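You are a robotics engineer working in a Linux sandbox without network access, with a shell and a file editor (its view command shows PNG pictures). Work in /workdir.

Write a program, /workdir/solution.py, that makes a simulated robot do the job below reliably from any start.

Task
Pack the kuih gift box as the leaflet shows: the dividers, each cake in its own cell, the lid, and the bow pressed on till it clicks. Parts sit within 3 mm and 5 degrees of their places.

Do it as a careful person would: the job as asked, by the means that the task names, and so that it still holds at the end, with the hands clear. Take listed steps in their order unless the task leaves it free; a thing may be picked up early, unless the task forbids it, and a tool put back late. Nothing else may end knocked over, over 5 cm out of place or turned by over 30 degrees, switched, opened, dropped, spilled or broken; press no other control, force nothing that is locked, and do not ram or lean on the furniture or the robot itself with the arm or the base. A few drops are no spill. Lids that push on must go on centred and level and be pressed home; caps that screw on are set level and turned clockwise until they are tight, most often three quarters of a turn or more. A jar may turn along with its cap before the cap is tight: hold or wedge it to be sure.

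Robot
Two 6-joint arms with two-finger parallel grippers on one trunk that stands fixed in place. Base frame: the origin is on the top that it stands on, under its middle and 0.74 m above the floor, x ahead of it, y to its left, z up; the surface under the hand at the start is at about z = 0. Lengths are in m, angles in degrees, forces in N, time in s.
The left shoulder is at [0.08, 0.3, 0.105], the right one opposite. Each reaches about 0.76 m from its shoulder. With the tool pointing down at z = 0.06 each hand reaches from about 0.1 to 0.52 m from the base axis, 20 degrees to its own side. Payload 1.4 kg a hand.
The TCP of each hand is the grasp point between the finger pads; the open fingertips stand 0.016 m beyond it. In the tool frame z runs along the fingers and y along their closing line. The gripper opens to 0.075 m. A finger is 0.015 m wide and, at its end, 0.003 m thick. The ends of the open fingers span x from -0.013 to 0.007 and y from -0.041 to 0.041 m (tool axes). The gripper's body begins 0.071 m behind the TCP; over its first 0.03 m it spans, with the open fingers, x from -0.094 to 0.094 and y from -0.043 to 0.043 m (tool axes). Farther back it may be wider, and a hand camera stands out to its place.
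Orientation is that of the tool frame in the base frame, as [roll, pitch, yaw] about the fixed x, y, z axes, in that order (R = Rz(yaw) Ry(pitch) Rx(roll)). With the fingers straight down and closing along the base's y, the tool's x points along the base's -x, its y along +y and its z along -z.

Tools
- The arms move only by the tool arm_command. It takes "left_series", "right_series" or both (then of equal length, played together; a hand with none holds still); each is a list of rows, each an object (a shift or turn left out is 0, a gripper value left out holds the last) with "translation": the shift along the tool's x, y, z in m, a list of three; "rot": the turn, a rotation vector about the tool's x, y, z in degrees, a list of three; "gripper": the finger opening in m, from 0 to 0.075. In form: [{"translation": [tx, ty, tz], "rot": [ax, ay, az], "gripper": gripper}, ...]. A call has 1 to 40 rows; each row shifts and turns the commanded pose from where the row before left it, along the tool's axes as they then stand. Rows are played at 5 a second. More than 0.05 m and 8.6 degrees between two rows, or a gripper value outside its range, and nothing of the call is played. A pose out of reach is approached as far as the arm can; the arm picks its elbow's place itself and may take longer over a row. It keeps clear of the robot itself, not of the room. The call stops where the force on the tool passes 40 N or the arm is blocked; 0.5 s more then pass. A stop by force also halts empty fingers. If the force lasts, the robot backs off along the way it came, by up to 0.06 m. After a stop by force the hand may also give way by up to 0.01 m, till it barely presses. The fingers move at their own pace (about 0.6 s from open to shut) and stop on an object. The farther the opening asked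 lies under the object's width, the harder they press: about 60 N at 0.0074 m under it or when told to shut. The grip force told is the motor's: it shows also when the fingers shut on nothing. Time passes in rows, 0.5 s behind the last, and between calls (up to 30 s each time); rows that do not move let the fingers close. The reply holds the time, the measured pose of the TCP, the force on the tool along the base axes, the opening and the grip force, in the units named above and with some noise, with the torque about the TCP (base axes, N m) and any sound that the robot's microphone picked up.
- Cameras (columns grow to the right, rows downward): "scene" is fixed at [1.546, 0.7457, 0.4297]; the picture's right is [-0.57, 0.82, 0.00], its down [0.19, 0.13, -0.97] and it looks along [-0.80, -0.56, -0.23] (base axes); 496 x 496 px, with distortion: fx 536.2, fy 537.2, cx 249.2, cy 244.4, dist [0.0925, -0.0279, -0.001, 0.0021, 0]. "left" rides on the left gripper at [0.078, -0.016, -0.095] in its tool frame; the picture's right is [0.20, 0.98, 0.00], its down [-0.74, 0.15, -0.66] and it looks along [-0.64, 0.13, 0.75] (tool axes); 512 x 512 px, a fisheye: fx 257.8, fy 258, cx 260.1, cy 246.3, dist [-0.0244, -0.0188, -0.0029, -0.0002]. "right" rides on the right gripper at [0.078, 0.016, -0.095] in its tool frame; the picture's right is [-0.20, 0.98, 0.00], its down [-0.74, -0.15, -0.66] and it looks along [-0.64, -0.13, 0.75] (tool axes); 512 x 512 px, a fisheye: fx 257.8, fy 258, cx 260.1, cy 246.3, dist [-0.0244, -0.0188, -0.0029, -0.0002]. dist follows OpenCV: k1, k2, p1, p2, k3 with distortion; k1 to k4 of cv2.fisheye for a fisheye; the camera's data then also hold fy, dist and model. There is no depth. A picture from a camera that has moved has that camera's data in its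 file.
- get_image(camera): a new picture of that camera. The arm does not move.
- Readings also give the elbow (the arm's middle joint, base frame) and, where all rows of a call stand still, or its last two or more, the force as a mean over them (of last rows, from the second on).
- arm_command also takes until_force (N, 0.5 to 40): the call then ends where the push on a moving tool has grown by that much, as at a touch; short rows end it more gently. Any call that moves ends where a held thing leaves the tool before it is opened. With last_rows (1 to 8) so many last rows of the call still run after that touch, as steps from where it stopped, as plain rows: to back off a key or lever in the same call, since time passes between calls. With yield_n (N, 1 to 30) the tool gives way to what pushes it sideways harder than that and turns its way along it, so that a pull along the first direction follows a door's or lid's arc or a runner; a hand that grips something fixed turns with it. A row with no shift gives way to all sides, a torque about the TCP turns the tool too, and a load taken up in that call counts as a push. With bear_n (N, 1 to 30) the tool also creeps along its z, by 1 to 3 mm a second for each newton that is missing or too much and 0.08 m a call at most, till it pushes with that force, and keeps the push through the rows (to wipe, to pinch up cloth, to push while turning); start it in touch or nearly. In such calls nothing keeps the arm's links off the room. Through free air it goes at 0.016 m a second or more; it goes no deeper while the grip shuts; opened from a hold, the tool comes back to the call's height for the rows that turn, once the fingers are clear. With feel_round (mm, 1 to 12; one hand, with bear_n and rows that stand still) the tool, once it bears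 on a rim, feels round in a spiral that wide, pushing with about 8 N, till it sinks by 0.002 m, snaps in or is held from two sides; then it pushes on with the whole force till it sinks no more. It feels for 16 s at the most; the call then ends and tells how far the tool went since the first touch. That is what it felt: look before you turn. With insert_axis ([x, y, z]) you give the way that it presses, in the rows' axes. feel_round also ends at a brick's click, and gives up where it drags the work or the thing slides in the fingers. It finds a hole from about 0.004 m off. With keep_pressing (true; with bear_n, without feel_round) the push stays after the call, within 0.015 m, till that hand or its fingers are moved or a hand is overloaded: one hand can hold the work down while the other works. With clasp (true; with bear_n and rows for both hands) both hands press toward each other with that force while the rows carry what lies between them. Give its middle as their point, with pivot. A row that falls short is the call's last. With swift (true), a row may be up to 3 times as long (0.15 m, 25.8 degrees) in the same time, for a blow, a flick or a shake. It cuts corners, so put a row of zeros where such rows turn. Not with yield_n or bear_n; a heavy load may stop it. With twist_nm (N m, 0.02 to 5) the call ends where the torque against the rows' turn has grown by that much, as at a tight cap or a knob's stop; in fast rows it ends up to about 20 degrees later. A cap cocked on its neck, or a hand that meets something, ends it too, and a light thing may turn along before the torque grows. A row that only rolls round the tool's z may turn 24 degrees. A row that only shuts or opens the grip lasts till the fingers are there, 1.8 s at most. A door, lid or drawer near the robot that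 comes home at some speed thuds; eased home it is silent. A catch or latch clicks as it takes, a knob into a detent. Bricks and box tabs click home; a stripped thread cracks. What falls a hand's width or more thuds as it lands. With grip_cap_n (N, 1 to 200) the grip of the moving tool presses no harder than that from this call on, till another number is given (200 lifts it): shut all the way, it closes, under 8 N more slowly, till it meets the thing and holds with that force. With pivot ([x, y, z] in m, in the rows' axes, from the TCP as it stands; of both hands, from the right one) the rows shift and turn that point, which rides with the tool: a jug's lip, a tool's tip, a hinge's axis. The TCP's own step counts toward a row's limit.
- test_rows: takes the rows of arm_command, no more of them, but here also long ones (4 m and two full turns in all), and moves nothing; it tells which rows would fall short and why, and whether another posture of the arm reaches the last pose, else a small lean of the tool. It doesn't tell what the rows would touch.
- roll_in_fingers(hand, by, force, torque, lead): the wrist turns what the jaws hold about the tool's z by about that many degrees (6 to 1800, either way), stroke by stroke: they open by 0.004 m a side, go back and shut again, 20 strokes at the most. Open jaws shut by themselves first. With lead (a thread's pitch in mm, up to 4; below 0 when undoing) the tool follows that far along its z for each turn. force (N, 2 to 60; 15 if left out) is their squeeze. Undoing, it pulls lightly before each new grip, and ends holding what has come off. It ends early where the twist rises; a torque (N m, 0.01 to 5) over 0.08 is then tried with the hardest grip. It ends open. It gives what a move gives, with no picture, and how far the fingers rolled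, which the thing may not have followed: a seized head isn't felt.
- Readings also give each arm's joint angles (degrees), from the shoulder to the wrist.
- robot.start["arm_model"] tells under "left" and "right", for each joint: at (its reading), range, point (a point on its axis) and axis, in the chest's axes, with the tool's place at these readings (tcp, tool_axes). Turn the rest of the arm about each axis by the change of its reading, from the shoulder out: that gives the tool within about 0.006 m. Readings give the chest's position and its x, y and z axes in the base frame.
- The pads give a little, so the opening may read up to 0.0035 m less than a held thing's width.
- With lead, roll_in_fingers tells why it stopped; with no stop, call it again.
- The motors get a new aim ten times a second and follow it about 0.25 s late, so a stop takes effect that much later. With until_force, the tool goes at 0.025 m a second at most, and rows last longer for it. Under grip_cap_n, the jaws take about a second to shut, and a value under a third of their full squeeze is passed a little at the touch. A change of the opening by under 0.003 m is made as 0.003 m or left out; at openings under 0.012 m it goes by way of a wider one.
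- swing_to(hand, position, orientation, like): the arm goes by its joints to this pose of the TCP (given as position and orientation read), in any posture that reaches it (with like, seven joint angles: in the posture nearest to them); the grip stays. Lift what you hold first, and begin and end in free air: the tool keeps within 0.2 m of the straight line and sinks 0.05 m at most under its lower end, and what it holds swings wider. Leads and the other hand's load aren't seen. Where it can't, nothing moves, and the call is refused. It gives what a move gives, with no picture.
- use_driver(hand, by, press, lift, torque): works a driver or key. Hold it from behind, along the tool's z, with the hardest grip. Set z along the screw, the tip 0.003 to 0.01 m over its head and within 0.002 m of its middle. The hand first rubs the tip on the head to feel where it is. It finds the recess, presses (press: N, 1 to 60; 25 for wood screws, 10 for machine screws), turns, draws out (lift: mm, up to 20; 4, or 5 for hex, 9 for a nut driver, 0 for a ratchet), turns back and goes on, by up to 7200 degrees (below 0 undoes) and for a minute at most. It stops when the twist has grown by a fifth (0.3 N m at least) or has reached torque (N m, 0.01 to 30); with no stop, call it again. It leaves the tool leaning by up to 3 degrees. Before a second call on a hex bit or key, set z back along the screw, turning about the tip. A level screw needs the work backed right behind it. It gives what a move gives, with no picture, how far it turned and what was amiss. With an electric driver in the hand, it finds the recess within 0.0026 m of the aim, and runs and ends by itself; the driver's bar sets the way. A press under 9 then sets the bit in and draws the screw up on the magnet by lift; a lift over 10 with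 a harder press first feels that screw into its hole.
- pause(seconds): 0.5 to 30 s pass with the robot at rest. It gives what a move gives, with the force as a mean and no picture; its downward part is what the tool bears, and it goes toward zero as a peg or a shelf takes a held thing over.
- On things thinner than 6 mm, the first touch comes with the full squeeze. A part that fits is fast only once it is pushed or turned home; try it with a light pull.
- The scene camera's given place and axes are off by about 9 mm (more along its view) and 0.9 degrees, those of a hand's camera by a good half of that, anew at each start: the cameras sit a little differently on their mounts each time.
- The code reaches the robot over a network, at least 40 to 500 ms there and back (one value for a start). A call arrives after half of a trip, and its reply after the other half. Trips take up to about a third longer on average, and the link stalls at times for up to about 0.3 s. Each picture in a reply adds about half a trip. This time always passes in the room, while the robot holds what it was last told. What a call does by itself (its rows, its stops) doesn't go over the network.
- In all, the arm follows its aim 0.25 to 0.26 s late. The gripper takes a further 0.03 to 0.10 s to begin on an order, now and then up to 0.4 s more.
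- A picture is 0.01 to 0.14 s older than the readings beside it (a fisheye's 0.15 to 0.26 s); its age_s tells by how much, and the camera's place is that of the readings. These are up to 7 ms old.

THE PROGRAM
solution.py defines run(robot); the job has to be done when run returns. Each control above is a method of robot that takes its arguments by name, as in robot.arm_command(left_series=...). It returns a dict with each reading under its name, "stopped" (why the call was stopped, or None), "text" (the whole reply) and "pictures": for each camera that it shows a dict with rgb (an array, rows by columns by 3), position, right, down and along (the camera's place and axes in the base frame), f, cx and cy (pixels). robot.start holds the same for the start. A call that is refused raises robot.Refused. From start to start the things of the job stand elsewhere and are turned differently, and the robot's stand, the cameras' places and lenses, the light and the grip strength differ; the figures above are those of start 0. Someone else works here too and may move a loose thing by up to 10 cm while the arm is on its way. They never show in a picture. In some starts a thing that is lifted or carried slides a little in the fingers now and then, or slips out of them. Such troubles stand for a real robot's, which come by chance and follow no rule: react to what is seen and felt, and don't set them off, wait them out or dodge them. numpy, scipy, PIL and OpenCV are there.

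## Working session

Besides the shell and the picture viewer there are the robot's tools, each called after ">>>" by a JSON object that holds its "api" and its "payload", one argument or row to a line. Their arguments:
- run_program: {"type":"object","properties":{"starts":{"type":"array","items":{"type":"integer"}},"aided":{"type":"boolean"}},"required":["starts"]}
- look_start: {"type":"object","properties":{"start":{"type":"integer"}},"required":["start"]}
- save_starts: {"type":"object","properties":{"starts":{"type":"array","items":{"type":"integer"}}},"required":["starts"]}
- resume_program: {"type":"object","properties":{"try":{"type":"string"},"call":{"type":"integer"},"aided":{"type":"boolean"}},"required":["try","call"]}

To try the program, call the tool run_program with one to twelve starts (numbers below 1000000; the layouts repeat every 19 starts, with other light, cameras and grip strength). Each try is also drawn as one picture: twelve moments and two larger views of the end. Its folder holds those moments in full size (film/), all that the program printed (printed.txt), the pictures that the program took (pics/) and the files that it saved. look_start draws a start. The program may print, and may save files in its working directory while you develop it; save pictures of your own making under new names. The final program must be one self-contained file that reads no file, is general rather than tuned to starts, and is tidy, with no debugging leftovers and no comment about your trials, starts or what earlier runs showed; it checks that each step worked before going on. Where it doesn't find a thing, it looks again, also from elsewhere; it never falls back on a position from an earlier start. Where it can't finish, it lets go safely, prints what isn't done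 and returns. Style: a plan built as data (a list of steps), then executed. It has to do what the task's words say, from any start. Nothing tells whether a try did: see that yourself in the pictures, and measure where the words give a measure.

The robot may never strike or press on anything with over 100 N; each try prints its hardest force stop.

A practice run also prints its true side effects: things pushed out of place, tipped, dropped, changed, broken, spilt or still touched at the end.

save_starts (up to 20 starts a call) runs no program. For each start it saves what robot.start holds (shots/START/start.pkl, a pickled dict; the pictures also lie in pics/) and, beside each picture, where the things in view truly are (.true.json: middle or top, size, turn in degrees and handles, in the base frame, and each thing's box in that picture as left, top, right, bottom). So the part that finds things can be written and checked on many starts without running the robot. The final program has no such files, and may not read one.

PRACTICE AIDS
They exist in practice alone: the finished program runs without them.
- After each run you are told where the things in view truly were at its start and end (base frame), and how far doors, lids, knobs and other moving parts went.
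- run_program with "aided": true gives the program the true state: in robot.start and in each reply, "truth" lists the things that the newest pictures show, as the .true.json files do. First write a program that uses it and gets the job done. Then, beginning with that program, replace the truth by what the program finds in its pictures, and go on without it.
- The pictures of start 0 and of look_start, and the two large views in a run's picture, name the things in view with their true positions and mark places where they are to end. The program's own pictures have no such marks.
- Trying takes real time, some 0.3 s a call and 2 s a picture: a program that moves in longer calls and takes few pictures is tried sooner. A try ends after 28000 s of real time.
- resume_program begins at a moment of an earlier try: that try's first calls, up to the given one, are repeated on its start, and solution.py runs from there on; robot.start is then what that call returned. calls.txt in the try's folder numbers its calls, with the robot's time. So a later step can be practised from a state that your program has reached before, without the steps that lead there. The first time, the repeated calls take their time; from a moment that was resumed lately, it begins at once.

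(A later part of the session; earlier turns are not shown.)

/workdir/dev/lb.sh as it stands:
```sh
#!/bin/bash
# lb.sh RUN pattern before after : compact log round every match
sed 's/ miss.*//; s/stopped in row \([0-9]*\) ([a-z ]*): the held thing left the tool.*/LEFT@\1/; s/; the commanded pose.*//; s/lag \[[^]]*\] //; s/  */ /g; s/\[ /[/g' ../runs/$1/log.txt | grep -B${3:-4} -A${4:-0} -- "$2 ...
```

>>> {"api": "run_program", "payload": {
  "starts": [133,134,135,136,137,138],
  "aided": true
}}

```text
start 133: the program ran to its end; ended at 1011 s after 274 calls; force stops 0; side effects: none; picture: runs/090_start133/film.png
truly, at the start (base frame, m): gift box middle [0.498, -0.01, 0.019], turned 57.0 degrees; yellow divider middle [0.761, 0.117, 0.017], turned 171.0 degrees; yellow divider middle [0.756, 0.085, 0.017], turned 171.0 degrees; white divider middle [0.751, 0.054, 0.017], turned 171.0 degrees; white divider middle [0.747, 0.022, 0.017], turned 171.0 degrees; yellow tapioca cake middle [0.202, 0.043, 0.018], turned 179.0 degrees; pink layer cake middle [0.263, 0.113, 0.018], turned -174.0 degrees; blue rice cake middle [0.136, 0.038, 0.018], turned -178.0 degrees; green rice cake middle [0.268, 0.048, 0.018], turned -171.0 degrees; red bean cake middle [0.131, 0.104, 0.017], turned -175.0 degrees; green rice cake middle [0.272, -0.018, 0.018], turned -179.0 degrees; blue rice cake middle [0.141, -0.028, 0.018], turned -172.0 degrees; pink layer cake middle [0.197, 0.109, 0.018], turned -176.0 degrees; yellow tapioca cake middle [0.207, -0.023, 0.018], turned -180.0 degrees; clear lid middle [0.78, -0.131, 0.016], turned -177.0 degrees; ribbon bow middle [0.137, -0.168, 0.018], turned -165.0 degrees
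truly, at the end (base frame, m): gift box middle [0.433, -0.026, 0.019], turned 85.0 degrees; yellow divider middle [0.431, -0.056, 0.017], turned 175.0 degrees; yellow divider middle [0.436, 0.004, 0.017], turned 175.0 degrees; white divider middle [0.403, -0.024, 0.017], turned 85.0 degrees; white divider middle [0.464, -0.029, 0.017], turned 85.0 degrees; yellow tapioca cake middle [0.202, 0.043, 0.018], turned 179.0 degrees; pink layer cake middle [0.263, 0.113, 0.018], turned -174.0 degrees; blue rice cake middle [0.136, 0.038, 0.018], turned -178.0 degrees; green rice cake middle [0.268, 0.048, 0.018], turned -171.0 degrees; red bean cake middle [0.131, 0.104, 0.017], turned -175.0 degrees; green rice cake middle [0.272, -0.018, 0.018], turned -179.0 degrees; blue rice cake middle [0.141, -0.028, 0.018], turned -172.0 degrees; pink layer cake middle [0.197, 0.109, 0.018], turned -176.0 degrees; yellow tapioca cake middle [0.317, -0.088, 0.016], turned -32.0 degrees; clear lid middle [0.642, -0.127, 0.016], turned -177.0 degrees; ribbon bow middle [0.137, -0.168, 0.018], turned -165.0 degrees
DROP yellow cake 90 box [109.8  73.6  15.9] tray [-140.3 -106.7]
Setback: forced drop
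Setback: the yellow cake is not where it was
Setback: the yellow cake is not where it was
Setback: the yellow cake is not where it was
Setback: the yellow cake is not where it was
Setback: the yellow cake is not where it was
Setback: the yellow cake is not where it was
GAVE UP too many setbacks
real 1413s cpu 490s looks 89 calls 274

start 134: the program ran to its end; ended at 812 s after 386 calls; force stops 0; side effects: none; picture: runs/090_start134/film.png
truly, at the start (base frame, m): gift box middle [0.291, 0.213, 0.019], turned -133.0 degrees; yellow divider middle [0.416, 0.408, 0.017], turned -132.0 degrees; yellow divider middle [0.44, 0.386, 0.017], turned -132.0 degrees; white divider middle [0.464, 0.365, 0.017], turned -132.0 degrees; white divider middle [0.488, 0.344, 0.017], turned -132.0 degrees; yellow tapioca cake middle [0.199, -0.057, 0.018], turned -138.0 degrees; pink layer cake middle [0.196, 0.036, 0.018], turned -131.0 degrees; blue rice cake middle [0.154, -0.105, 0.018], turned -135.0 degrees; green rice cake middle [0.244, -0.009, 0.018], turned -128.0 degrees; red bean cake middle [0.106, -0.06, 0.017], turned -132.0 degrees; green rice cake middle [0.292, -0.054, 0.018], turned -136.0 degrees; blue rice cake middle [0.201, -0.15, 0.018], turned -129.0 degrees; pink layer cake middle [0.151, -0.012, 0.018], turned -133.0 degrees; yellow tapioca cake middle [0.247, -0.102, 0.018], turned -137.0 degrees; clear lid middle [0.626, 0.262, 0.016], turned -121.0 degrees; ribbon bow middle [0.404, 0.067, 0.018], turned -86.0 degrees
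truly, at the end (base frame, m): gift box middle [0.291, 0.213, 0.019], turned -133.0 degrees; yellow divider middle [0.271, 0.191, 0.017], turned 137.0 degrees; yellow divider middle [0.313, 0.236, 0.017], turned 137.0 degrees; white divider middle [0.269, 0.234, 0.017], turned -132.0 degrees; white divider middle [0.314, 0.193, 0.017], turned -133.0 degrees; yellow tapioca cake middle [0.205, 0.21, 0.02], turned -43.0 degrees; pink layer cake middle [0.25, 0.169, 0.02], turned -42.0 degrees; blue rice cake middle [0.296, 0.128, 0.02], turned -132.0 degrees; green rice cake middle [0.246, 0.255, 0.02], turned -132.0 degrees; red bean cake middle [0.291, 0.213, 0.019], turned 168.0 degrees; green rice cake middle [0.337, 0.173, 0.02], turned -133.0 degrees; blue rice cake middle [0.287, 0.299, 0.02], turned -42.0 degrees; pink layer cake middle [0.332, 0.259, 0.02], turned 48.0 degrees; yellow tapioca cake middle [0.377, 0.217, 0.02], turned -132.0 degrees; clear lid middle [0.293, 0.213, 0.042], turned -133.0 degrees; ribbon bow middle [0.293, 0.213, 0.061], turned -73.0 degrees
Setback: the hand was stopped
ALL DONE
SCORE 15 parts, worst bc 2.3 mm, wd 1 deg | 0.9 1.4 0.4 1.1 0.2 1.0 0.9 1.5 2.3 1.0 0.6 2.1 0.0 2.0 2.0
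real 914s cpu 153s looks 118 calls 385

start 135: the program ran to its end; ended at 1040 s after 277 calls; force stops 0; side effects: none; picture: runs/090_start135/film.png
truly, at the start (base frame, m): gift box middle [0.315, -0.266, 0.019], turned -40.0 degrees; yellow divider middle [0.115, -0.179, 0.017], turned -11.0 degrees; yellow divider middle [0.121, -0.148, 0.017], turned -11.0 degrees; white divider middle [0.127, -0.117, 0.017], turned -11.0 degrees; white divider middle [0.133, -0.085, 0.017], turned -11.0 degrees; yellow tapioca cake middle [0.552, -0.418, 0.018], turned -82.0 degrees; pink layer cake middle [0.473, -0.369, 0.018], turned -75.0 degrees; blue rice cake middle [0.567, -0.482, 0.018], turned -79.0 degrees; green rice cake middle [0.537, -0.354, 0.018], turned -72.0 degrees; red bean cake middle [0.503, -0.497, 0.017], turned -76.0 degrees; green rice cake middle [0.601, -0.339, 0.018], turned -80.0 degrees; blue rice cake middle [0.632, -0.467, 0.018], turned -73.0 degrees; pink layer cake middle [0.488, -0.433, 0.018], turned -77.0 degrees; yellow tapioca cake middle [0.617, -0.403, 0.018], turned -81.0 degrees; clear lid middle [0.317, 0.087, 0.016], turned 71.0 degrees; ribbon bow middle [0.456, -0.083, 0.018], turned 63.0 degrees
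truly, at the end (base frame, m): 
RESURVEY [np.float64(0.8), np.float64(0.83)] [-1.4  1.5  2.9] [ 0.7 -1.2 -1.2]
RESURVEY [np.float64(0.77), np.float64(0.71)] [-0.9  1.7  3.4] [ 1.  -1.1 -0.6]
DROP yellow cake 90 box [-218.9  -43.4   20.4] tray [ 29.4 -54.2]
Setback: forced drop
Setback: the hand met something
Setback: the yellow cake is not where it was
Setback: the hand met something
Setback: the hand met something
Setback: the hand met something
Setback: the hand met something
GAVE UP too many setbacks
real 1494s cpu 573s looks 95 calls 277

start 136: the program ran to its end; ended at 779 s after 310 calls; force stops 0; side effects: none; picture: runs/090_start136/film.png
truly, at the start (base frame, m): gift box middle [0.501, 0.19, 0.019], turned 25.0 degrees; yellow divider middle [0.781, 0.166, 0.017], turned 157.0 degrees; yellow divider middle [0.769, 0.137, 0.017], turned 157.0 degrees; white divider middle [0.756, 0.108, 0.017], turned 157.0 degrees; white divider middle [0.744, 0.078, 0.017], turned 157.0 degrees; yellow tapioca cake middle [0.206, -0.059, 0.018], turned 162.0 degrees; pink layer cake middle [0.285, -0.009, 0.018], turned 169.0 degrees; blue rice cake middle [0.142, -0.045, 0.018], turned 165.0 degrees; green rice cake middle [0.271, -0.074, 0.018], turned 172.0 degrees; red bean cake middle [0.156, 0.02, 0.017], turned 168.0 degrees; green rice cake middle [0.256, -0.138, 0.018], turned 164.0 degrees; blue rice cake middle [0.127, -0.109, 0.018], turned 171.0 degrees; pink layer cake middle [0.221, 0.005, 0.018], turned 167.0 degrees; yellow tapioca cake middle [0.192, -0.123, 0.018], turned 163.0 degrees; clear lid middle [0.763, -0.149, 0.016], turned 166.0 degrees; ribbon bow middle [0.555, -0.15, 0.018], turned 71.0 degrees
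truly, at the end (base frame, m): gift box middle [0.31, 0.159, 0.019], turned 69.0 degrees; yellow divider middle [0.339, 0.148, 0.017], turned -111.0 degrees; yellow divider middle [0.282, 0.17, 0.017], turned -111.0 degrees; white divider middle [0.322, 0.187, 0.017], turned 159.0 degrees; white divider middle [0.299, 0.13, 0.017], turned 159.0 degrees; yellow tapioca cake middle [0.344, 0.081, 0.02], turned -111.0 degrees; pink layer cake middle [0.286, -0.012, 0.018], turned 171.0 degrees; blue rice cake middle [0.142, -0.045, 0.018], turned 165.0 degrees; green rice cake middle [0.271, -0.074, 0.018], turned 172.0 degrees; red bean cake middle [0.156, 0.02, 0.017], turned 168.0 degrees; green rice cake middle [0.256, -0.138, 0.018], turned 164.0 degrees; blue rice cake middle [0.127, -0.109, 0.018], turned 171.0 degrees; pink layer cake middle [0.261, 0.027, 0.023], turned -171.0 degrees; yellow tapioca cake middle [0.192, -0.123, 0.018], turned 163.0 degrees; clear lid middle [0.692, -0.144, 0.016], turned 168.0 degrees; ribbon bow middle [0.55, -0.152, 0.018], turned 71.0 degrees
DROP pink cake 15 box [138.3   4.   22.9] tray [-36.8 -97.4]
Setback: forced drop
Setback: the pink cake is not where it was
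Setback: it is not clear how the pink cake lies
Setback: the pink cake is not where it was
Setback: it is not clear how the pink cake lies
Setback: the pink cake is not where it was
Setback: it is not clear how the pink cake lies
GAVE UP too many setbacks
real 1045s cpu 287s looks 98 calls 310

start 137: the program ran to its end; ended at 1621 s after 692 calls; force stops 0; side effects: none; picture: runs/090_start137/film.png
truly, at the start (base frame, m): gift box middle [0.51, 0.034, 0.019], turned -16.0 degrees; yellow divider middle [0.769, 0.122, 0.017], turned 162.0 degrees; yellow divider middle [0.759, 0.092, 0.017], turned 162.0 degrees; white divider middle [0.75, 0.061, 0.017], turned 162.0 degrees; white divider middle [0.74, 0.031, 0.017], turned 162.0 degrees; yellow tapioca cake middle [0.218, 0.068, 0.018], turned 175.0 degrees; pink layer cake middle [0.284, 0.134, 0.018], turned -178.0 degrees; blue rice cake middle [0.152, 0.067, 0.018], turned 178.0 degrees; green rice cake middle [0.284, 0.068, 0.018], turned -175.0 degrees; red bean cake middle [0.152, 0.133, 0.017], turned -179.0 degrees; green rice cake middle [0.285, 0.002, 0.018], turned 177.0 degrees; blue rice cake middle [0.153, 0.001, 0.018], turned -176.0 degrees; pink layer cake middle [0.218, 0.134, 0.018], turned -180.0 degrees; yellow tapioca cake middle [0.219, 0.002, 0.018], turned 176.0 degrees; clear lid middle [0.793, -0.146, 0.016], turned -80.0 degrees; ribbon bow middle [0.292, -0.202, 0.018], turned 3.0 degrees
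truly, at the end (base frame, m): gift box middle [0.452, 0.042, 0.019], turned 1.0 degrees; yellow divider middle [0.452, 0.073, 0.017], turned -179.0 degrees; yellow divider middle [0.453, 0.012, 0.017], turned -179.0 degrees; white divider middle [0.421, 0.042, 0.017], turned 91.0 degrees; white divider middle [0.482, 0.043, 0.017], turned 91.0 degrees; yellow tapioca cake middle [0.512, 0.105, 0.02], turned -89.0 degrees; pink layer cake middle [0.451, 0.104, 0.02], turned 1.0 degrees; blue rice cake middle [0.39, 0.102, 0.02], turned -89.0 degrees; green rice cake middle [0.392, 0.042, 0.02], turned -89.0 degrees; red bean cake middle [0.452, 0.041, 0.019], turned 129.0 degrees; green rice cake middle [0.513, 0.044, 0.02], turned -89.0 degrees; blue rice cake middle [0.514, -0.017, 0.02], turned 91.0 degrees; pink layer cake middle [0.453, -0.018, 0.02], turned -179.0 degrees; yellow tapioca cake middle [0.392, -0.021, 0.02], turned 91.0 degrees; clear lid middle [0.453, 0.043, 0.042], turned -89.0 degrees; ribbon bow middle [0.453, 0.043, 0.061], turned 30.0 degrees
RESURVEY [np.float64(0.85), np.float64(0.81)] [-2.4  1.8 -1.7] [-3.2  1.6 -4.7]
DROP yellow cake 0 box [230.6  35.6  17.7] tray [-2.8 65.5]
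Setback: forced drop
DROP blue cake 0 box [237.5  14.4  17.9] tray [ 3.7 43.6]
Setback: forced drop
Setback: the hand was stopped
DROP green cake 0 box [167.  -29.2  18.1] tray [-66.7  -0.5]
Setback: forced drop
DROP pink cake 90 box [ -2.7 -67.8  22.2] tray [-235.9  -40.3]
Setback: forced drop
Setback: the pink cake is not where it was
Setback: the pink cake does not sit right
ALL DONE
SCORE 15 parts, worst gc 1.5 mm, yd 0 deg | 0.7 0.7 0.7 0.7 0.9 0.9 1.0 1.0 0.1 0.9 1.5 0.9 1.0 1.4 1.4
real 1995s cpu 516s looks 197 calls 691

start 138: the program ran to its end; ended at 1007 s after 360 calls; force stops 0; side effects: none; picture: runs/090_start138/film.png
truly, at the start (base frame, m): gift box middle [0.453, 0.124, 0.019], turned 80.0 degrees; yellow divider middle [0.716, 0.062, 0.017], turned 167.0 degrees; yellow divider middle [0.708, 0.031, 0.017], turned 167.0 degrees; white divider middle [0.701, 0.0, 0.017], turned 167.0 degrees; white divider middle [0.693, -0.032, 0.017], turned 167.0 degrees; yellow tapioca cake middle [0.177, 0.004, 0.018], turned 174.0 degrees; pink layer cake middle [0.245, 0.068, 0.018], turned -179.0 degrees; blue rice cake middle [0.111, 0.005, 0.018], turned 177.0 degrees; green rice cake middle [0.243, 0.002, 0.018], turned -176.0 degrees; red bean cake middle [0.113, 0.071, 0.017], turned 180.0 degrees; green rice cake middle [0.241, -0.064, 0.018], turned 176.0 degrees; blue rice cake middle [0.109, -0.061, 0.018], turned -177.0 degrees; pink layer cake middle [0.179, 0.07, 0.018], turned 179.0 degrees; yellow tapioca cake middle [0.175, -0.062, 0.018], turned 175.0 degrees; clear lid middle [0.705, -0.203, 0.016], turned 168.0 degrees; ribbon bow middle [0.242, -0.168, 0.018], turned 123.0 degrees
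truly, at the end (base frame, m): gift box middle [0.427, 0.206, 0.019], turned 109.0 degrees; yellow divider middle [0.398, 0.196, 0.017], turned 109.0 degrees; yellow divider middle [0.456, 0.216, 0.017], turned 109.0 degrees; white divider middle [0.437, 0.177, 0.017], turned -161.0 degrees; white divider middle [0.417, 0.235, 0.017], turned -161.0 degrees; yellow tapioca cake middle [0.503, 0.169, 0.02], turned -71.0 degrees; pink layer cake middle [0.498, 0.224, 0.022], turned -75.0 degrees; blue rice cake middle [0.111, 0.005, 0.018], turned 177.0 degrees; green rice cake middle [0.243, 0.002, 0.018], turned -176.0 degrees; red bean cake middle [0.113, 0.071, 0.017], turned 180.0 degrees; green rice cake middle [0.241, -0.064, 0.018], turned 176.0 degrees; blue rice cake middle [0.109, -0.061, 0.018], turned -177.0 degrees; pink layer cake middle [0.179, 0.07, 0.018], turned 179.0 degrees; yellow tapioca cake middle [0.175, -0.062, 0.018], turned 175.0 degrees; clear lid middle [0.642, -0.172, 0.016], turned 167.0 degrees; ribbon bow middle [0.242, -0.168, 0.018], turned 123.0 degrees
RESURVEY [np.float64(0.86), np.float64(0.76)] [ 1.  -1.2  0.1] [-0.8  0.2 -1.4]
Setback: the yellow divider does not sit right
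DROP pink cake 90 box [11.7 68.4 22. ] tray [ 221.6 -309.5]
Setback: forced drop
Setback: the pink cake is not seen
Setback: the pink cake is not where it was
Setback: the pink cake is not where it was
Setback: the pink cake is not where it was
Setback: the pink cake is not where it was
Setback: the pink cake is not where it was
GAVE UP too many setbacks
real 1329s cpu 382s looks 116 calls 360
```

```bash
cd /workdir/dev; for s in 133 135 136 138; do echo == $s; sed -n '/^DROP/,$p' ../runs/090_start$s/log.txt | grep -v "^ " | sed 's/MISSED [a-z,]* //; s/  */ /g' | head -24 | cut -c1-120; done
```

```text
== 133
DROP yellow cake 90 box [109.8 73.6 15.9] tray [-140.3 -106.7]
SETBACK forced drop
look 66 right yc:38,40/340/2622/24 | [315.1 -88.1 19.2] t85 y2 m0.85
look 67 right yc:58,82/216/1868/86 | [316. -86.8 16. ] t90 y-177 m0.83
look 68 right yc:64,86/220/1935/86 | [314.8 -87.1 19. ] t94 y-179 m0.85
RIGHT yellow cake tilt 94 right pick 18 put 50 -> 26 at [ 306. -154.7 22.9]
look 69 right yc:53,90/244/2454/97 | [316. -87. 16.2] t85 y3 m0.85
SETBACK the yellow cake is not where it was
look 70 right yc:61,80/234/2202/94 | [316.1 -87.1 16. ] t90 y-176 m0.84
look 71 right yc:63,98/224/2022/79 | [316.2 -87.2 15.9] t90 y-176 m0.83
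RIGHT yellow cake tilt 90 right pick 14 put 50 -> 26 at [ 306. -154.7 22.9]
look 72 right yc:52,88/250/2599/87 | [316.1 -86.8 16.2] t90 y-176 m0.79
look 73 right yc:28,86/318/4329/89 | [317.6 -86.8 15.9] t87 y2 m0.80
SETBACK the yellow cake is not where it was
look 74 right yc:56,70/256/2469/101 | [316.5 -87. 15.9] t90 y0 m0.83
look 75 right yc:78,93/230/1991/71 | [316.3 -86.9 16.1] t90 y4 m0.81
RIGHT yellow cake tilt 90 right pick 46 put 38 -> 6 at [ 271.2 -127.2 28. ]
look 76 right yc:68,74/240/2391/113 | [313.4 -78.7 9.4] t68 y-172 m0.85
SETBACK the yellow cake is not where it was
look 77 right yc:31,61/228/2205/75 | [316.1 -86. 15.9] t90 y-178 m0.83
look 78 right yc:53,87/236/2210/61 | [316. -85.5 15.9] t90 y2 m0.76
look 79 right yc:55,83/236/2145/78 | [315.8 -86.4 16. ] t90 y-177 m0.78
look 80 right yc:58,99/218/1904/88 | [315.9 -86. 16.1] t90 y-177 m0.88
RIGHT yellow cake tilt 90 right pick 14 put 50 -> 26 at [ 306. -154.7 22.9]
== 135
DROP yellow cake 90 box [-218.9 -43.4 20.4] tray [ 29.4 -54.2]
SETBACK forced drop
look 63 right yc:61,97/332/2320/1 | [ 516.5 -372.2 20.1] t90 y111 m0.90
look 64 right yc:90,94/158/2173/117 | [ 516.9 -372. 20. ] t90 y110 m0.90
RIGHT yellow cake tilt 90 right pick 10 put 50 -> 50 at [ 394.8 -477.2 24.6]
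look 65 right yc:96,94/212/2421/119 | [ 517.1 -372.1 19.9] t90 y110 m0.94
look 66 right yc:99,96/258/3621/118 | [ 517.2 -372.2 19.9] t90 y110 m0.94
look 67 right yc:17,19/204/1694/41 | [ 414. -488.2 15.7] t90 y-119 m0.95
look 68 right yc:95,90/200/2195/106 | [ 414.4 -488.3 15.8] t90 y-117 m0.92
RIGHT yellow cake tilt 90 right pick 46 put 30 -> 14 at [ 191. -390.7 24.7]
look 69 right yc:95,96/318/3039/110 | [ 415. -488.4 15.5] t90 y-117 m0.94
look 70 right yc:96,92/376/4079/106 | [ 415. -488.3 15.5] t90 y-118 m0.94
look 71 right yc:58,66/344/1994/12 | [ 191.4 -391.3 13.7] t180 y-35 m0.95
look 72 right yc:97,100/212/1488/109 | [ 191.3 -391.3 13.5] t180 y-35 m0.94
RIGHT yellow cake tilt 180 right pick 48 put 50 -> 82 at [ 275.1 -446.7 21.1]
look 73 right yc:100,99/228/2332/108 | [ 191.3 -391.3 13.6] t180 y-35 m0.95
look 74 right yc:92,90/278/3481/119 | [ 191.4 -391.2 13.5] t180 y-35 m0.91
SETBACK the hand met something
look 75 right yc:98,99/240/1925/102 | [ 191.5 -391.2 13.6] t180 y-35 m0.95
look 76 right yc:77,91/218/1655/98 | [ 190.9 -391.6 16.1] t90 y-35 m0.87
look 77 right yc:96,97/170/2107/95 | [ 191.2 -391.6 13.7] t93 y-33 m0.93
RIGHT yellow cake tilt 93 right pick 41 put 46 -> 6 at [ 275. -417.3 19.3]
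look 78 right yc:94,82/236/2240/102 | [ 191.2 -390.8 13.9] t180 y-34 m0.95
SETBACK the yellow cake is not where it was
== 136
DROP pink cake 15 box [138.3 4. 22.9] tray [-36.8 -97.4]
SETBACK forced drop
look 75 left pc:78,85/448/2044/139 | [257.7 22.1 26.7] t29 y-171 m0.89
look 76 left pc:73,90/759/2413/140 | [257.8 22. 26.6] t29 y-171 m0.85
RIGHT pink cake tilt 29 left pick 33 put 2 -> 2 at [129.2 122.1 21.5]
look 77 left pc:33,69/555/3184/95 | [257.4 25.1 22.4] t15 y97 m0.94
SETBACK the pink cake is not where it was
look 78 left pc:94,92/513/2353/127 | [257.1 25.2 22.7] t15 y8 m0.92
look 79 left pc:57,93/501/2595/119 | [266.4 19.4 14.6] t20 y5 m0.86
look 80 left pc:62,85/472/2337/144 | [258. 25.4 22.9] t15 y9 m0.93
look 81 left pc:75,92/564/2540/115 | [269.3 19.8 13.3] t32 y-94 m0.86
look 82 left pc:17,59/536/2256/112 | [257.6 25.5 23.1] t15 y9 m0.91
SETBACK it is not clear how the pink cake lies
look 83 left pc:85,92/596/2743/121 | [257.8 25.4 22.7] t15 y9 m0.88
look 84 left pc:90,92/722/2497/122 | [258. 25.3 22.5] t15 y9 m0.91
RIGHT pink cake tilt 15 right pick 35 put 18 -> 2 at [367. -62.3 20.6]
look 85 right pc:66,86/558/3137/116 | [258.7 52.1 16.7] t71 y-20 m0.83
SETBACK the pink cake is not where it was
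look 86 right pc:2,34/584/2487/86 | [259.6 28.8 26.3] t35 y3 m0.88
look 87 right pc:68,68/520/2025/146 | [265.8 24.2 23.8] t30 y-82 m0.88
look 88 right pc:89,96/490/1972/179 | [260.3 25.5 19.7] t15 y8 m0.94
look 89 right pc:96,100/486/2195/177 | [256.9 26.3 25.5] t20 y100 m0.94
look 90 right pc:63,81/674/2379/120 | [264.3 24.5 22.6] t47 y-82 m0.86
SETBACK it is not clear how the pink cake lies
== 138
DROP pink cake 90 box [11.7 68.4 22. ] tray [ 221.6 -309.5]
SETBACK forced drop
look 88 left pc:25,43/753/2554/91 | [499.6 217.3 21.9] t90 y-69 m0.92
look 89 left pc:86,84/670/2239/121 | [499.6 217.5 22.1] t90 y-69 m0.88
RIGHT pink cake tilt 90 left pick 38 put 30 -> 22 at [190.8 267.8 26.2]
look 90 left pc:64,66/719/2993/117 | [498.7 217.2 22.3] t90 y-69 m0.84
look 91 left pc:20,70/542/3284/28 | [498.7 217.1 22.4] t90 y-69 m0.43
SETBACK the pink cake is not seen
look 92 left pc:85,78/681/2419/111 | [499.6 217.4 22.1] t90 y-69 m0.87
look 93 left pc:92,83/575/2423/134 | [499.5 217.5 22.2] t90 y-69 m0.91
RIGHT pink cake tilt 90 left pick 38 put 30 -> 22 at [190.8 267.8 26.2]
look 94 left pc:74,76/720/2992/126 | [499.4 217.5 22.2] t90 y-69 m0.82
look 95 left pc:12,44/598/3647/100 | [501. 222.6 26.1] t75 y-50 m0.85
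SETBACK the pink cake is not where it was
look 96 left pc:80,77/677/2366/112 | [501.7 218.2 22. ] t90 y102 m0.87
look 97 left pc:87,76/553/2192/120 | [501.4 217.8 22.1] t90 y102 m0.89
RIGHT pink cake tilt 90 left pick 10 put 50 -> 50 at [450.6 63.3 27.8]
look 98 left pc:89,85/705/2579/132 | [501.4 217.8 22.2] t90 y102 m0.90
look 99 left pc:80,82/895/3927/128 | [501.6 218.1 22.1] t90 y-78 m0.86
SETBACK the pink cake is not where it was
look 100 left pc:92,84/584/2470/135 | [501.5 218.1 22.2] t90 y-78 m0.91
look 101 left pc:90,75/573/2544/138 | [501.4 218.2 22.3] t90 y-78 m0.90
RIGHT pink cake tilt 90 left pick 38 put 30 -> 22 at [190.8 267.8 26.2]
look 102 left pc:74,74/819/2972/127 | [501.4 218.2 22.2] t90 y-78 m0.82
```

```bash
cd /workdir/dev; sed -n 1,110p src/d_belief.py; ./lb.sh 090_start135 'look 74' 3 8 | cut -c1-140
```

```text
# ---------------------------------------------------------------- what is known

class Belief:
    """One Kalman filter over the errors of both arms, their cameras and the places of all things."""

    def __init__(self):
        self.cover, self.members = np.zeros((0, 0)), {}

    def join(self, member, sigma):
        known = len(self.cover)
        self.cover = np.pad(self.cover, (0, len(sigma)))
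        self.members[member], member.slot = sigma, slice(known, len(self.cover))
        self.loosen(member, sigma)

    def forget(self):
        """Doubts everything again as at the start."""
        for member, sigma in self.members.items():
            member.forget()
            self.loosen(member, sigma, keep=0)

    def loosen(self, member, sigma, keep=1.):
        """Adds doubt to a member's part of the state; keep is how much of the old error lasts."""
        self.cover[member.slot] *= keep
        self.cover[:, member.slot] *= keep
        self.cover[member.slot, member.slot] += covariance(sigma)

    def fuse(self, J, weight, pull):
        """Takes in a measurement of J @ state that is given in information form."""
        PJ = self.cover @ J.T
        gain = PJ @ np.linalg.inv(np.eye(len(J)) + weight @ J @ PJ)
        self.cover = self.cover - gain @ weight @ PJ.T
        self.cover = (self.cover + self.cover.T) / 2
        for member in self.members:
            member.correct(gain[member.slot] @ pull)


class Node:
    """A pose that is held relative to a parent node (None: the robot's base frame)."""

    def __init__(self, belief, parent, local, sigma):
        self.belief, self.parent, self.local, self.first = belief, parent, local, (parent, local)
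        belief.join(self, sigma)

    @property
    def pose(self):
        return self.local if self.parent is None else self.parent.pose @ self.local

    def jacobian(self):
        """How the node moves, as a twist in the base frame, with each number of the filter's state."""
        J = np.zeros((6, len(self.belief.cover))) if self.parent is None else self.parent.jacobian()
        J[:, self.slot] += adjoint(self.pose)
        return J

    def correct(self, change):
        self.local = self.local @ twist(change)

    def forget(self):
        self.parent, self.local = self.first

    def relabel(self, turn):
        """Turns the node's axes about their z, as a symmetric thing allows."""
        cover, A = self.belief.cover, adjoint(about(2, -turn))
        self.local = self.local @ about(2, turn)
        cover[self.slot] = A @ cover[self.slot]
        cover[:, self.slot] = cover[:, self.slot] @ A.T

    def put(self, parent, pose, sigma):
        """Starts afresh at this pose in the base frame, riding on another parent."""
        self.parent, self.local = parent, pose if parent is None else inv(parent.pose) @ pose
        self.belief.loosen(self, sigma, keep=0)


class Chain:
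    """An arm's nominal kinematics, in closed form and for stacks of poses.

    Joints: heading, shoulder (from upright), elbow (from straight), wrist pitch, wrist yaw, roll.
    """

    def __init__(self, model, chest):
        joints = [0, 1, 3, 4, 5, 6]
        points, axes = np.array(model['point'])[joints] + chest, np.array(model['axis'])[joints]
        tool = frame(np.array(model['tcp']) + chest, np.array(model['tool_axes']).T)
        wrist = points[5] + axes[5] * ((points[4] - points[5]) @ axes[5])
        self.base = points[0] * [1, 1, 0]
        self.shoulder = np.array([norm((points[1] - points[0])[:2]), points[1, 2]])
        self.lengths = norm(np.diff([*points[1:4], wrist], axis=0))
        self.tip = (tool[:3, 3] - wrist) @ tool[:3, :3]
        sense = np.sign([axes[0, 2], 1, 1, 1, axes[4] @ tool[:3, 0], axes[5] @ tool[:3, 2]])
        travel = (np.array(model['range']).T - model['at'])[:, joints] * DEG
        self.low, self.high = np.sort(self.joints(tool) + sense * travel, axis=0)

    def joints(self, tool):
        """The joint angles for a tool pose; the elbow is straight (0) where it is out of reach."""
        wrist = tool[..., :3, 3] - tool[..., :3, :3] @ self.tip - self.base
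        heading = np.arctan2(wrist[..., 1], wrist[..., 0])
        M = about(2, -heading) @ tool
        pitch = np.arctan2(M[..., 0, 2], M[..., 2, 2]) % (2 * np.pi)
        upper, fore, last = self.lengths
        r = norm(wrist[..., :2]) - self.shoulder[0] - last * np.sin(pitch)
        z = wrist[..., 2] - self.shoulder[1] - last * np.cos(pitch)
        elbow = np.arccos(np.clip((r * r + z * z - upper ** 2 - fore ** 2) / (2 * upper * fore), -1, 1))
        lean = np.arctan2(r, z) - np.arctan2(fore * np.sin(elbow), upper + fore * np.cos(elbow))
        return np.stack([heading, lean, elbow, pitch - lean - elbow, -np.arcsin(np.clip(M[..., 1, 2], -1, 1)),
                         np.arctan2(M[..., 1, 0], M[..., 1, 1])], -1)

    def links(self, q):
        """The places of the shoulder, the elbow and the two wrist joints."""
        angles = np.cumsum(q[..., 1:4], -1)
        steps = self.lengths[:, None] * np.stack([np.sin(angles), np.cos(angles)], -1)
        r, z = np.moveaxis(self.shoulder + np.tri(4, 3, -1) @ steps, -1, 0)
 220 t558 r 20 p [178.9 -410.8 66.1] F [0.5 -0. 0.8] w50.2 g0.1 
look 73 right yc:100,99/228/2332/108 MISSED pc | [191.3 -391.3 13.6] t180 y-35 m0.95
 222 t577 r 6 p [188.1 -395. 33.3] F [-0.4 -2.2 0. ] w50.2 g0.0 
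look 74 right yc:92,90/278/3481/119 MISSED pc,pc | [191.4 -391.2 13.5] t180 y-35 m0.91
 224 t598 r 4 p [188.4 -395. 28. ] F [-4.1 -0.5 10.9] w49.5 g0.0 
SETBACK the hand met something
 225 t600 r 8 p [189.4 -393.8 76.5] F [0. -0.2 -2. ] w50.2 g0.0 
 226 t604 r 17 p [195.7 -416.6 119.9] F [-0.5 -0.3 -1.6] w50.2 g0.1 
look 75 right yc:98,99/240/1925/102 | [191.5 -391.2 13.6] t180 y-35 m0.95
 228 t625 r 8 p [183.3 -409.8 138.4] F [0.5 0.4 -1.5] w50.2 g0.1 
look 76 right yc:77,91/218/1655/98 | [190.9 -391.6 16.1] t90 y-35 m0.87
 230 t643 r 3 p [194.1 -403.7 112.2] F [1.2 -2.1 1.9] w50.2 g0.1 
```

```bash
cd /workdir/dev; cat src/c_seeing.py; sed -n 1,42p src/b_things.py
```

```text
# ---------------------------------------------------------------- pictures

PALETTE = np.array(list(COLOUR.values()), float)
LUMA = np.array([.3, .59, .11])
SCATTER = .3 ** 2 * PALETTE[:, :, None] * PALETTE[:, None] + 9 ** 2 * np.eye(3)


def contrasts():
    """For each pair of stuffs, the mix of red, green and blue that steps by one between them in any shade."""
    step = PALETTE[:, None] - PALETTE
    mix = np.linalg.solve(SCATTER[:, None] + SCATTER, step[..., None])[..., 0]
    power = (mix * step).sum(-1, keepdims=True)
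    mix, plainness = mix / np.maximum(power, 1.5), np.clip(power[..., 0] / 8, .1, 1) * (power[..., 0] > .2)
    for lit, behind in [(top, 'shade') for top in ('pink', 'yellow', 'blue', 'green')] + [('yellow', 'lemon')]:
        pair = STUFF.index(lit), STUFF.index(behind)
        mix[pair], plainness[pair] = 2 * LUMA / (PALETTE[pair[0]] @ LUMA), .6
    return mix, plainness


CONTRAST, PLAINNESS = contrasts()
# From and to in degrees, and the least saturation.
HUES = dict(blue=(90, 165, .25), pink=(10, 65, .33), red=(-40, 10, .5), yellow=(-102, -45, .27),
            crust=(-78.5, -45, .27), crumb=(-102, -78.5, .27), green=(-142, -102, .3), ribbon=(-178, -138, .3))


class View:
    """A fisheye picture, balanced on the table's colour. Points are given in the camera's axes."""

    def __init__(self, picture, pose, balance):
        self.focus = np.array([picture['f'], picture['fy']])
        self.centre, self.bend = np.array([picture['cx'], picture['cy']]), np.r_[picture['dist'][::-1], 1]
        rgb = picture['rgb'].astype(np.float32)
        self.pixels = np.dstack(np.meshgrid(*map(np.arange, rgb.shape[1::-1])))
        self.lit = (norm(self.pixels - self.centre) < 262).astype(np.uint8)
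        self.clear = self.lit.copy()
        self.balance = self.table_colour(rgb[::4, ::4], pose, balance)
        self.image = rgb * (PALETTE[0] / self.balance).astype(np.float32)

    def table_colour(self, rgb, pose, known):
        rays = self.rays(self.pixels[::4, ::4]) @ pose[:3, :3].T
        red, green, blue = np.moveaxis(rgb + 1, -1, 0)
        pink = ((rays[..., 2] < -pose[2, 3]) & (green > 50) & (red > 1.06 * green) & (red < 1.5 * green)
                & (red * blue > 1.02 * green ** 2) & (blue < 1.15 * green))
        if pink.sum() < 100:
            return known
        return np.median(rgb[pink & (green >= np.median(green[pink]))], axis=0)

    def project(self, points):
        r = np.hypot(points[..., 0], points[..., 1]) + 1e-12
        angle = np.arctan2(r, points[..., 2])
        scale = angle * np.polyval(self.bend, np.minimum(angle, 1.3) ** 2) / r
        return points[..., :2] * scale[..., None] * self.focus + self.centre

    def rays(self, pixels):
        xy = (pixels - self.centre) / self.focus
        angle = r = norm(xy)[..., None] + 1e-12
        for _ in range(6):
            angle = r / np.polyval(self.bend, np.minimum(angle, 1.3) ** 2)
        return np.concatenate([xy * np.sin(angle) / r, np.cos(angle)], -1)

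    @staticmethod
    def sample(image, pixels, how=cv2.INTER_LINEAR):
        count = pixels.size // 2
        spots = np.zeros((count // 512 + 1, 512, 2), np.float32)
        spots.reshape(-1, 2)[:count] = pixels.reshape(-1, 2)
        values = cv2.remap(image, spots, None, how).reshape((-1,) + image.shape[2:])
        return values[:count].reshape(pixels.shape[:-1] + image.shape[2:])

    def sees(self, pixels):
        return self.sample(self.clear, pixels, cv2.INTER_NEAREST) > 0

    def cover(self, shape, pose, margin=3):
        """Marks the pixels as hidden that a shape stands in front of."""
        t = np.linspace(0, 1, 16)[:, None, None]
        for k in range(len(shape.stuff)):
            edges = shape.edges[shape.owners == k]
            points = apply(pose, (edges[:, 0] * (1 - t) + edges[:, 1] * t).reshape(-1, 3))
            points = points[points[:, 2] > .05 * norm(points)]
            if len(points):
                hull = cv2.convexHull(self.project(points).round().astype(np.int32))
                cv2.fillConvexPoly(self.clear, hull, 0)
                cv2.polylines(self.clear, [hull], True, 0, 2 * margin)

    def soft(self):
        return cv2.GaussianBlur(self.image, None, 1.5)

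    def slopes(self):
        """By what part each colour changes from pixel to pixel, rightward and downward."""
        image = np.log(cv2.GaussianBlur(self.image, None, .8) + 20)
        return cv2.Sobel(image, -1, 1, 0) / 8, cv2.Sobel(image, -1, 0, 1) / 8

    def tints(self):
        """For each tint a picture that tells how much each pixel has it, from 0 to 1."""
        image = cv2.GaussianBlur(self.image, None, .7)
        red, green, blue = np.moveaxis(np.log(image + 8), -1, 0)
        warm, cool, light = red - green - .08, blue - green + .06, image.mean(-1)
        hue, strength = np.arctan2(cool, warm) / DEG, np.hypot(warm, cool)
        tints = {name: (hue > low) & (hue < high) & (strength > least) for name, (low, high, least) in HUES.items()}
        tints.update(table=(warm > .065) & (warm < .32) & (abs(cool + .03) < .14) & (light > 60),
                     dark=(light < 70) & (strength < .35), pale=(warm < .07) & (strength < .38) & (light > 55),
                     bright=np.clip(image[..., 1] / cv2.blur(image[..., 1], (25, 25)) - .8, 0, .5) * 2,
                     gilt=np.clip((cv2.medianBlur(cool, 5) + cv2.blur(cool, (15, 15))) / 2 - cool - .02, 0, .08) / .08)
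        tints['glare'] = (light > 165) & (strength < .33) & ((warm < .065) | (abs(cool + .03) > .07))
        tints['paper'] = tints['pale'] & (light > .7 * cv2.dilate(light, np.ones((31, 31))))
        return {name: cv2.GaussianBlur(tint.astype(np.float32), None, .8) for name, tint in tints.items()}

    def spot(self, look, camera, free, places, count):
        """The likeliest poses of a thing with this look at the given places, judged by the free pixels."""
        period, rows = look
        free = free.astype(np.float32)

        def rate(poses, tint, wanted, points):
            pixels = self.project(apply(inv(camera) @ poses, np.array(points) * MM))
            seen, has = self.sample(free, pixels), self.sample(self.tints[tint], pixels)
            return ((seen * (has if wanted else 1 - has)).mean(-1) + .05) / (seen.mean(-1) + .25)

        poses = flat(*places.T, np.arctan2(*(camera[:2, 3] - places).T[::-1]))
        poses = poses[rate(poses, *rows[0]) > .45]
        if period == 360:
            poses = poses[np.argsort(norm(poses[:, :3, 3] - camera[:3, 3]))[:1500]]
        turns = about(2, np.arange(0, period or 1, 6) * DEG)
        scores = np.ones((len(turns), len(poses)))
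        for done, row in enumerate(rows, 1):
            alive = np.nonzero(scores > .3 ** done * .5)
            scores[alive] *= rate(poses[alive[1]] @ turns[alive[0]], *row)
            scores[scores < .45 ** len(rows)] = 0
        found, apart = [], max(norm(np.array(rows[1][2])[:, :2]).mean() * MM / 2, .03)
        while len(found) < count and scores.size and scores.max() > 0:
            turn, place = np.unravel_index(scores.argmax(), scores.shape)
            found.append((poses[place] @ turns[turn], scores.max() ** (1 / len(rows))))
            scores[:, norm(poses[:, :3, 3] - poses[place, :3, 3]) < apart] = 0
        return found

    def agreement(self, shape, pose, scene):
        """How many pixels of a shape should show, and the share of them that have its tints or are washed out."""
        corners = self.project(apply(pose, np.concatenate(shape.corners))).clip(0, 511)
        low, size = corners.min(0), np.ptp(corners, axis=0) + 1e-6
        pixels = low + size * np.random.default_rng(0).random((1200, 2))
        pixels = pixels[self.sees(pixels)]
        rays = self.rays(pixels)
        depth, stuff = first_hit([(shape, pose)], rays)
        shows = np.isfinite(depth)
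        shows[shows] = depth[shows] < first_hit(scene, rays[shows])[0]
        has, count = 0., 0
        for name, (tint, usual) in TINT_OF.items():
            spots = pixels[shows & (stuff == STUFF.index(name))]
            if len(spots):
                tinted, washed = (self.sample(self.tints[which], spots) for which in (tint, 'glare'))
                has += np.maximum(tinted / usual, washed).sum()
                count += len(spots)
        return count * size.prod() / 1200, has / max(count, 1)


def first_hit(scene, rays):
    """Distance and stuff of what each camera ray meets first in a scene: a list of (shape, pose)."""
    depth, stuff = np.full(len(rays), np.inf), np.full(len(rays), STUFF.index('far'))
    for shape, pose in scene:
        far, met = shape.hit(-pose[:3, 3] @ pose[:3, :3], rays @ pose[:3, :3])
        depth, stuff = np.minimum(depth, far), np.where(far < depth, met, stuff)
    return depth, stuff


class Outline:
    """Points along the visible outline of a shape, with the colour step to be expected across each."""

    def __init__(self, view, shape, pose, scene):
        eye = -pose[:3, 3] @ pose[:3, :3]
        facing = np.einsum('nkj,nj->nk', shape.edges[:, 2:], eye - shape.edges[:, 0])
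        rim = (facing[:, 0] * facing[:, 1] < 0) & shape.traced[shape.owners]
        edges, owners = shape.edges[rim], shape.owners[rim]
        lengths = norm(view.project(apply(pose, edges[:, 1])) - view.project(apply(pose, edges[:, 0])))
        ends = np.cumsum(np.minimum(lengths, 300))
        gap = np.clip(ends[-1] / 400, 2, 5)
        steps = np.interp(np.arange(.5 * gap, ends[-1] + gap / 2, gap), np.r_[0, ends], np.arange(len(ends) + 1))
        index = np.minimum(steps.astype(int), len(ends) - 1)
        a, b, n1, n2 = np.moveaxis(edges[index], 1, 0)
        points = a + (b - a) * (steps - index)[:, None]
        out = unit(np.cross(b - a, points - eye))
        out *= np.sign((out * (n1 + n2)).sum(1))[:, None]
        far = norm(points - eye)
        on, beside = apply(pose, points), apply(pose, points + out * far[:, None] * 1.5 / view.focus[0])
        depth, back = first_hit([(shape, pose), *scene], unit(np.r_[on, beside]))
        stuff, back = shape.stuff[owners[index]], back[len(on):]
        face = np.where(facing[rim][index, :1] > 0, n1, n2)
        mirrors = (stuff == STUFF.index('card')) & (face[:, 2] < .5) & ((face * (eye - points)).sum(1) < .6 * far)
        keep = (view.sees(view.project(on)) & (depth[:len(on)] > far - .8 * MM) & ~mirrors
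                & (depth[len(on):] > far - 4 * MM) & (PLAINNESS[stuff, back] > 0))
        self.view, self.gap = view, gap
        self.points, self.along, self.out = points[keep], unit(b - a)[keep], out[keep]
        self.stuff, self.back = stuff[keep], back[keep]
        self.contrast = CONTRAST[self.stuff, self.back]

    def pixels(self, pose):
        """Where the points lie in the picture, and their outward normals there."""
        at, ahead, outside = (self.view.project(apply(pose, self.points + 1e-4 * step))
                              for step in (0, self.along, self.out))
        normal = unit((ahead - at)[..., ::-1] * [1, -1])
        return at, normal * np.sign(((outside - at) * normal).sum(-1, keepdims=True))

    def score(self, poses, width, most=70):
        """How well the colours on both sides of the outline agree, for each of a stack of poses."""
        pick = slice(None, None, len(self.points) // most + 1)
        normal = self.pixels(poses[0])[1][pick]
        at = self.view.project(apply(poses, self.points[pick]))
        inside, outside = at - width * normal, at + width * normal
        step = self.view.sample(self.view.soft, inside) - self.view.sample(self.view.soft, outside)
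        step = np.clip((step * self.contrast[pick]).sum(-1), -.3, .7) / .7
        return np.where(self.view.sees(inside) & self.view.sees(outside), step, .15).mean(-1)

    def crispness(self, pose):
        """The part of the outline along which there runs an edge, of whatever colours."""
        at, normal = self.pixels(pose)
        along, offsets = normal[:, None, ::-1] * [1, -1], np.arange(-4, 5) / 2
        line = at[:, None] + offsets[:, None] * normal[:, None]
        slopes = np.stack([sum(self.view.sample(image, line + k * along) for k in (-1.5, 0, 1.5)) / 3
                           for image in self.view.slopes], -1)
        across, askew = (norm((slopes * way[:, :, None]).sum(-1)) for way in (normal[:, None], along))
        height = summit(across, offsets[1:-1], 1, (across > 1.5 * askew)[:, 1:-1])[1]
        return np.clip(height / .02 - 1, 0, 1).mean()

    def seek(self, pose, reach):
        """For each point the likeliest edge within reach pixels: (place, normal, trust).

        Colour tells which edge it is; brightness, which the camera keeps sharper, tells just where it lies.
        """
        at, normal = self.pixels(pose)
        offsets = np.arange(-2 * reach - 8, 2 * reach + 9) / 2
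        line = at[:, None] + offsets[:, None] * normal[:, None]
        along = normal[:, None, ::-1] * [1, -1]
        colours = sum(self.view.sample(self.view.image, line + k * along) for k in (-1, 0, 1)) / 3
        colours[~self.view.sees(line)] = np.nan
        slopes = (colours[:, :-6] + 2 * colours[:, 1:-5] + colours[:, 2:-4]
                  - colours[:, 4:-2] - 2 * colours[:, 5:-1] - colours[:, 6:]) / 4
        offsets = offsets[4:-4]
        near = np.exp(-(offsets / reach) ** 2) * (abs(offsets) <= reach)
        rough, height = summit(np.einsum('nsc,nc->ns', slopes, self.contrast), offsets, .5, near)
        step = (PALETTE[self.stuff] - PALETTE[self.back]) @ LUMA
        light = np.sign(step[:, None]) * (slopes @ LUMA)
        fine, sharp = summit(light, offsets, 60, np.exp(-((offsets - rough[:, None]) / 2) ** 2))
        offset = np.where((abs(step) > 40) & (sharp > 20) & (abs(fine - rough) < 2.8), fine, rough)
        return at + offset[:, None] * normal, normal, np.clip((height - .05) / .15, 0, 1)


def summit(curves, places, most, liking):
    """The place and the height of each curve's best peak; heights count up to a limit, and as they are liked."""
    before, middle, after = curves[:, :-2], curves[:, 1:-1], curves[:, 2:]
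    peaks = np.where((middle >= before) & (middle > after) & (liking > 0), middle, 0)
    best = (np.clip(peaks, 0, most) * liking).argmax(1)
    a, b, c, peak = (np.nan_to_num(v[np.arange(len(best)), best]) for v in (before, middle, after, peaks))
    return places[best] + .5 * np.clip((a - c) / np.minimum(2 * (a - 2 * b + c), -1e-6), -.5, .5), peak


class Match:
    """A shape's pose in a view, found from a guess with this covariance (as a twist in the shape's axes).

    The fit begins at the start, a twist from the guess, or else where a search has ended.
    offset is the twist from the guess, weight its information matrix, share the part of the outline that is seen
    in the expected colours, and crisp the part that is seen at all.
    """

    def __init__(self, view, shape, guess, doubt, scene, start=None):
        self.offset, self.weight = np.zeros(6) if start is None else start, np.zeros((6, 6))
        self.share = self.crisp = self.length = 0.
        trace = lambda: Outline(view, shape, guess @ twist(self.offset), scene)
        outline, prior = trace(), np.linalg.inv(doubt)
        if len(outline.points) < 12:
            return
        if start is None:
            self.search(outline, guess, doubt)
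        for reach in (5, 4, 3, 2, 2):
            if reach in (5, 3):
                outline = trace()
            if len(outline.points) < 12:
                return
            edge, normal, trust = outline.seek(guess @ twist(self.offset), reach)
            poses = guess @ twist(self.offset + 1e-6 * np.eye(7, 6, -1))
            misses = ((view.project(apply(poses, outline.points)) - edge) * normal).sum(-1)
            miss, J, step = misses[0], (misses[1:] - misses[0]).T / 1e-6, np.zeros(6)
            for width in np.array([3, 2, 1.5, 1, 1, 1]) * max(reach / 4, .7):
                w = trust / (1 + ((miss + J @ step) / width) ** 2) ** 2 * outline.gap / 10
                self.weight = J.T @ (J * w[:, None])
                step = -np.linalg.solve(self.weight + prior, J.T @ (w * miss) + prior @ self.offset)
            self.offset = self.offset + step
        self.share = np.average(trust * (abs(miss + J @ step) < 1.2), weights=PLAINNESS[outline.stuff, outline.back])
        self.crisp, self.length = outline.crispness(guess @ twist(self.offset)), len(miss) * outline.gap
        self.pull = prior @ self.offset + self.weight @ self.offset

    def search(self, outline, guess, doubt):
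        """Narrows a wide guess down by drawing poses and keeping those that fit the picture best."""
        draws, prior, cloud = np.random.default_rng(0), np.linalg.inv(doubt), doubt
        for _ in range(5):
            offsets = self.offset + draws.normal(size=(500, 6)) @ np.linalg.cholesky(cloud).T * 1.3
            offsets[0] = self.offset
            poses = guess @ twist(offsets)
            scatter = norm(outline.view.project(apply(poses[:40], outline.points[::5])).std(0)).mean()
            if scatter < 1.8:
                return
            score = outline.score(poses, np.clip(scatter / 5, 1.5, 4))
            best = offsets[np.argsort(.008 * (offsets @ prior * offsets).sum(1) - score)[:15]]
            self.offset = best[:3].mean(0) if scatter < 4 else best[0]
            cloud = .7 * np.cov(best.T) + .1 * cloud
# Colours as they look where the table has the first of them.
COLOUR = dict(table=(185, 150, 140), far=(170, 168, 152), hand=(55, 52, 50), card=(50, 47, 44), floor=(58, 55, 52),
              rib=(140, 122, 75), wood=(100, 70, 36), lemon=(165, 122, 38), white=(175, 168, 152),
              gold=(175, 130, 45), steel=(130, 122, 115), leaf=(58, 98, 35), pink=(205, 100, 135),
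              yellow=(160, 115, 30), blue=(78, 98, 158), green=(74, 135, 48), red=(160, 40, 28),
              rice=(125, 122, 102), shade=(60, 55, 45), ribbon=(32, 100, 55), paper=(205, 203, 190), print=(95, 92, 82),
              crust=(165, 115, 32), crumb=(165, 128, 32))
STUFF = list(COLOUR)

PITCH = 61 * MM            # from cell to cell of the box
FLOOR = 6 * MM             # top of the box's floor
RIM = 38 * MM
LENGTH = 179 * MM          # of a divider
HEIGHT = 22 * MM
LID_SEAT = 26 * MM         # the lid's lower edge when it is on
LID_TOP = 16 * MM
STUD_FOOT = 17.6 * MM      # where the bow rests, over the lid's lower edge


def box_shape():
    wall = [(x, side * y, z) for side in (1, -1) for z in (3, 37.5) for x, y in ((90, 90), (92.6, 91), (91.8, 91.8))]
    ribs = [('rib', [(x, slot + side * y, z) for x in (85.2, 90)
                     for y, z in ((2.1, 6), (5, 6), (2.1, 24.8), (4.4, 29.8), (5, 29.8))])
            for slot in (-30.5, 30.5) for side in (1, -1)]
    return Shape([('floor', brick((-90, 90), (-90, 90), (0, 6)), False)] + fourfold([('card', wall)] + ribs))


def divider_shape(stuff):
    return Shape([(stuff, [(side * x, y, z) for side in (1, -1) for y in (-1.5, 1.5)
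                           for x, z in ((87, 0), (89.5, 2.3), (89.5, 20.5), (88, 22))])])


SLOTS = [(tint + ' divider', shift(0, y * MM, 6 * MM))
         for tint, y in (('yellow', -48), ('yellow', -16), ('white', 16), ('white', 48))]


def rack_shape():
    blocks = [('wood', brick((x - 10, x + 10), (y - 6.8, y + 6.8), (6, 13)), False)
              for x in (-62, 62) for y in (-48, -16, 16, 48)]
    return Shape([('wood', brick((-75.5, 75.5), (-59.5, 59.5), (0, 6)))] + blocks)
```

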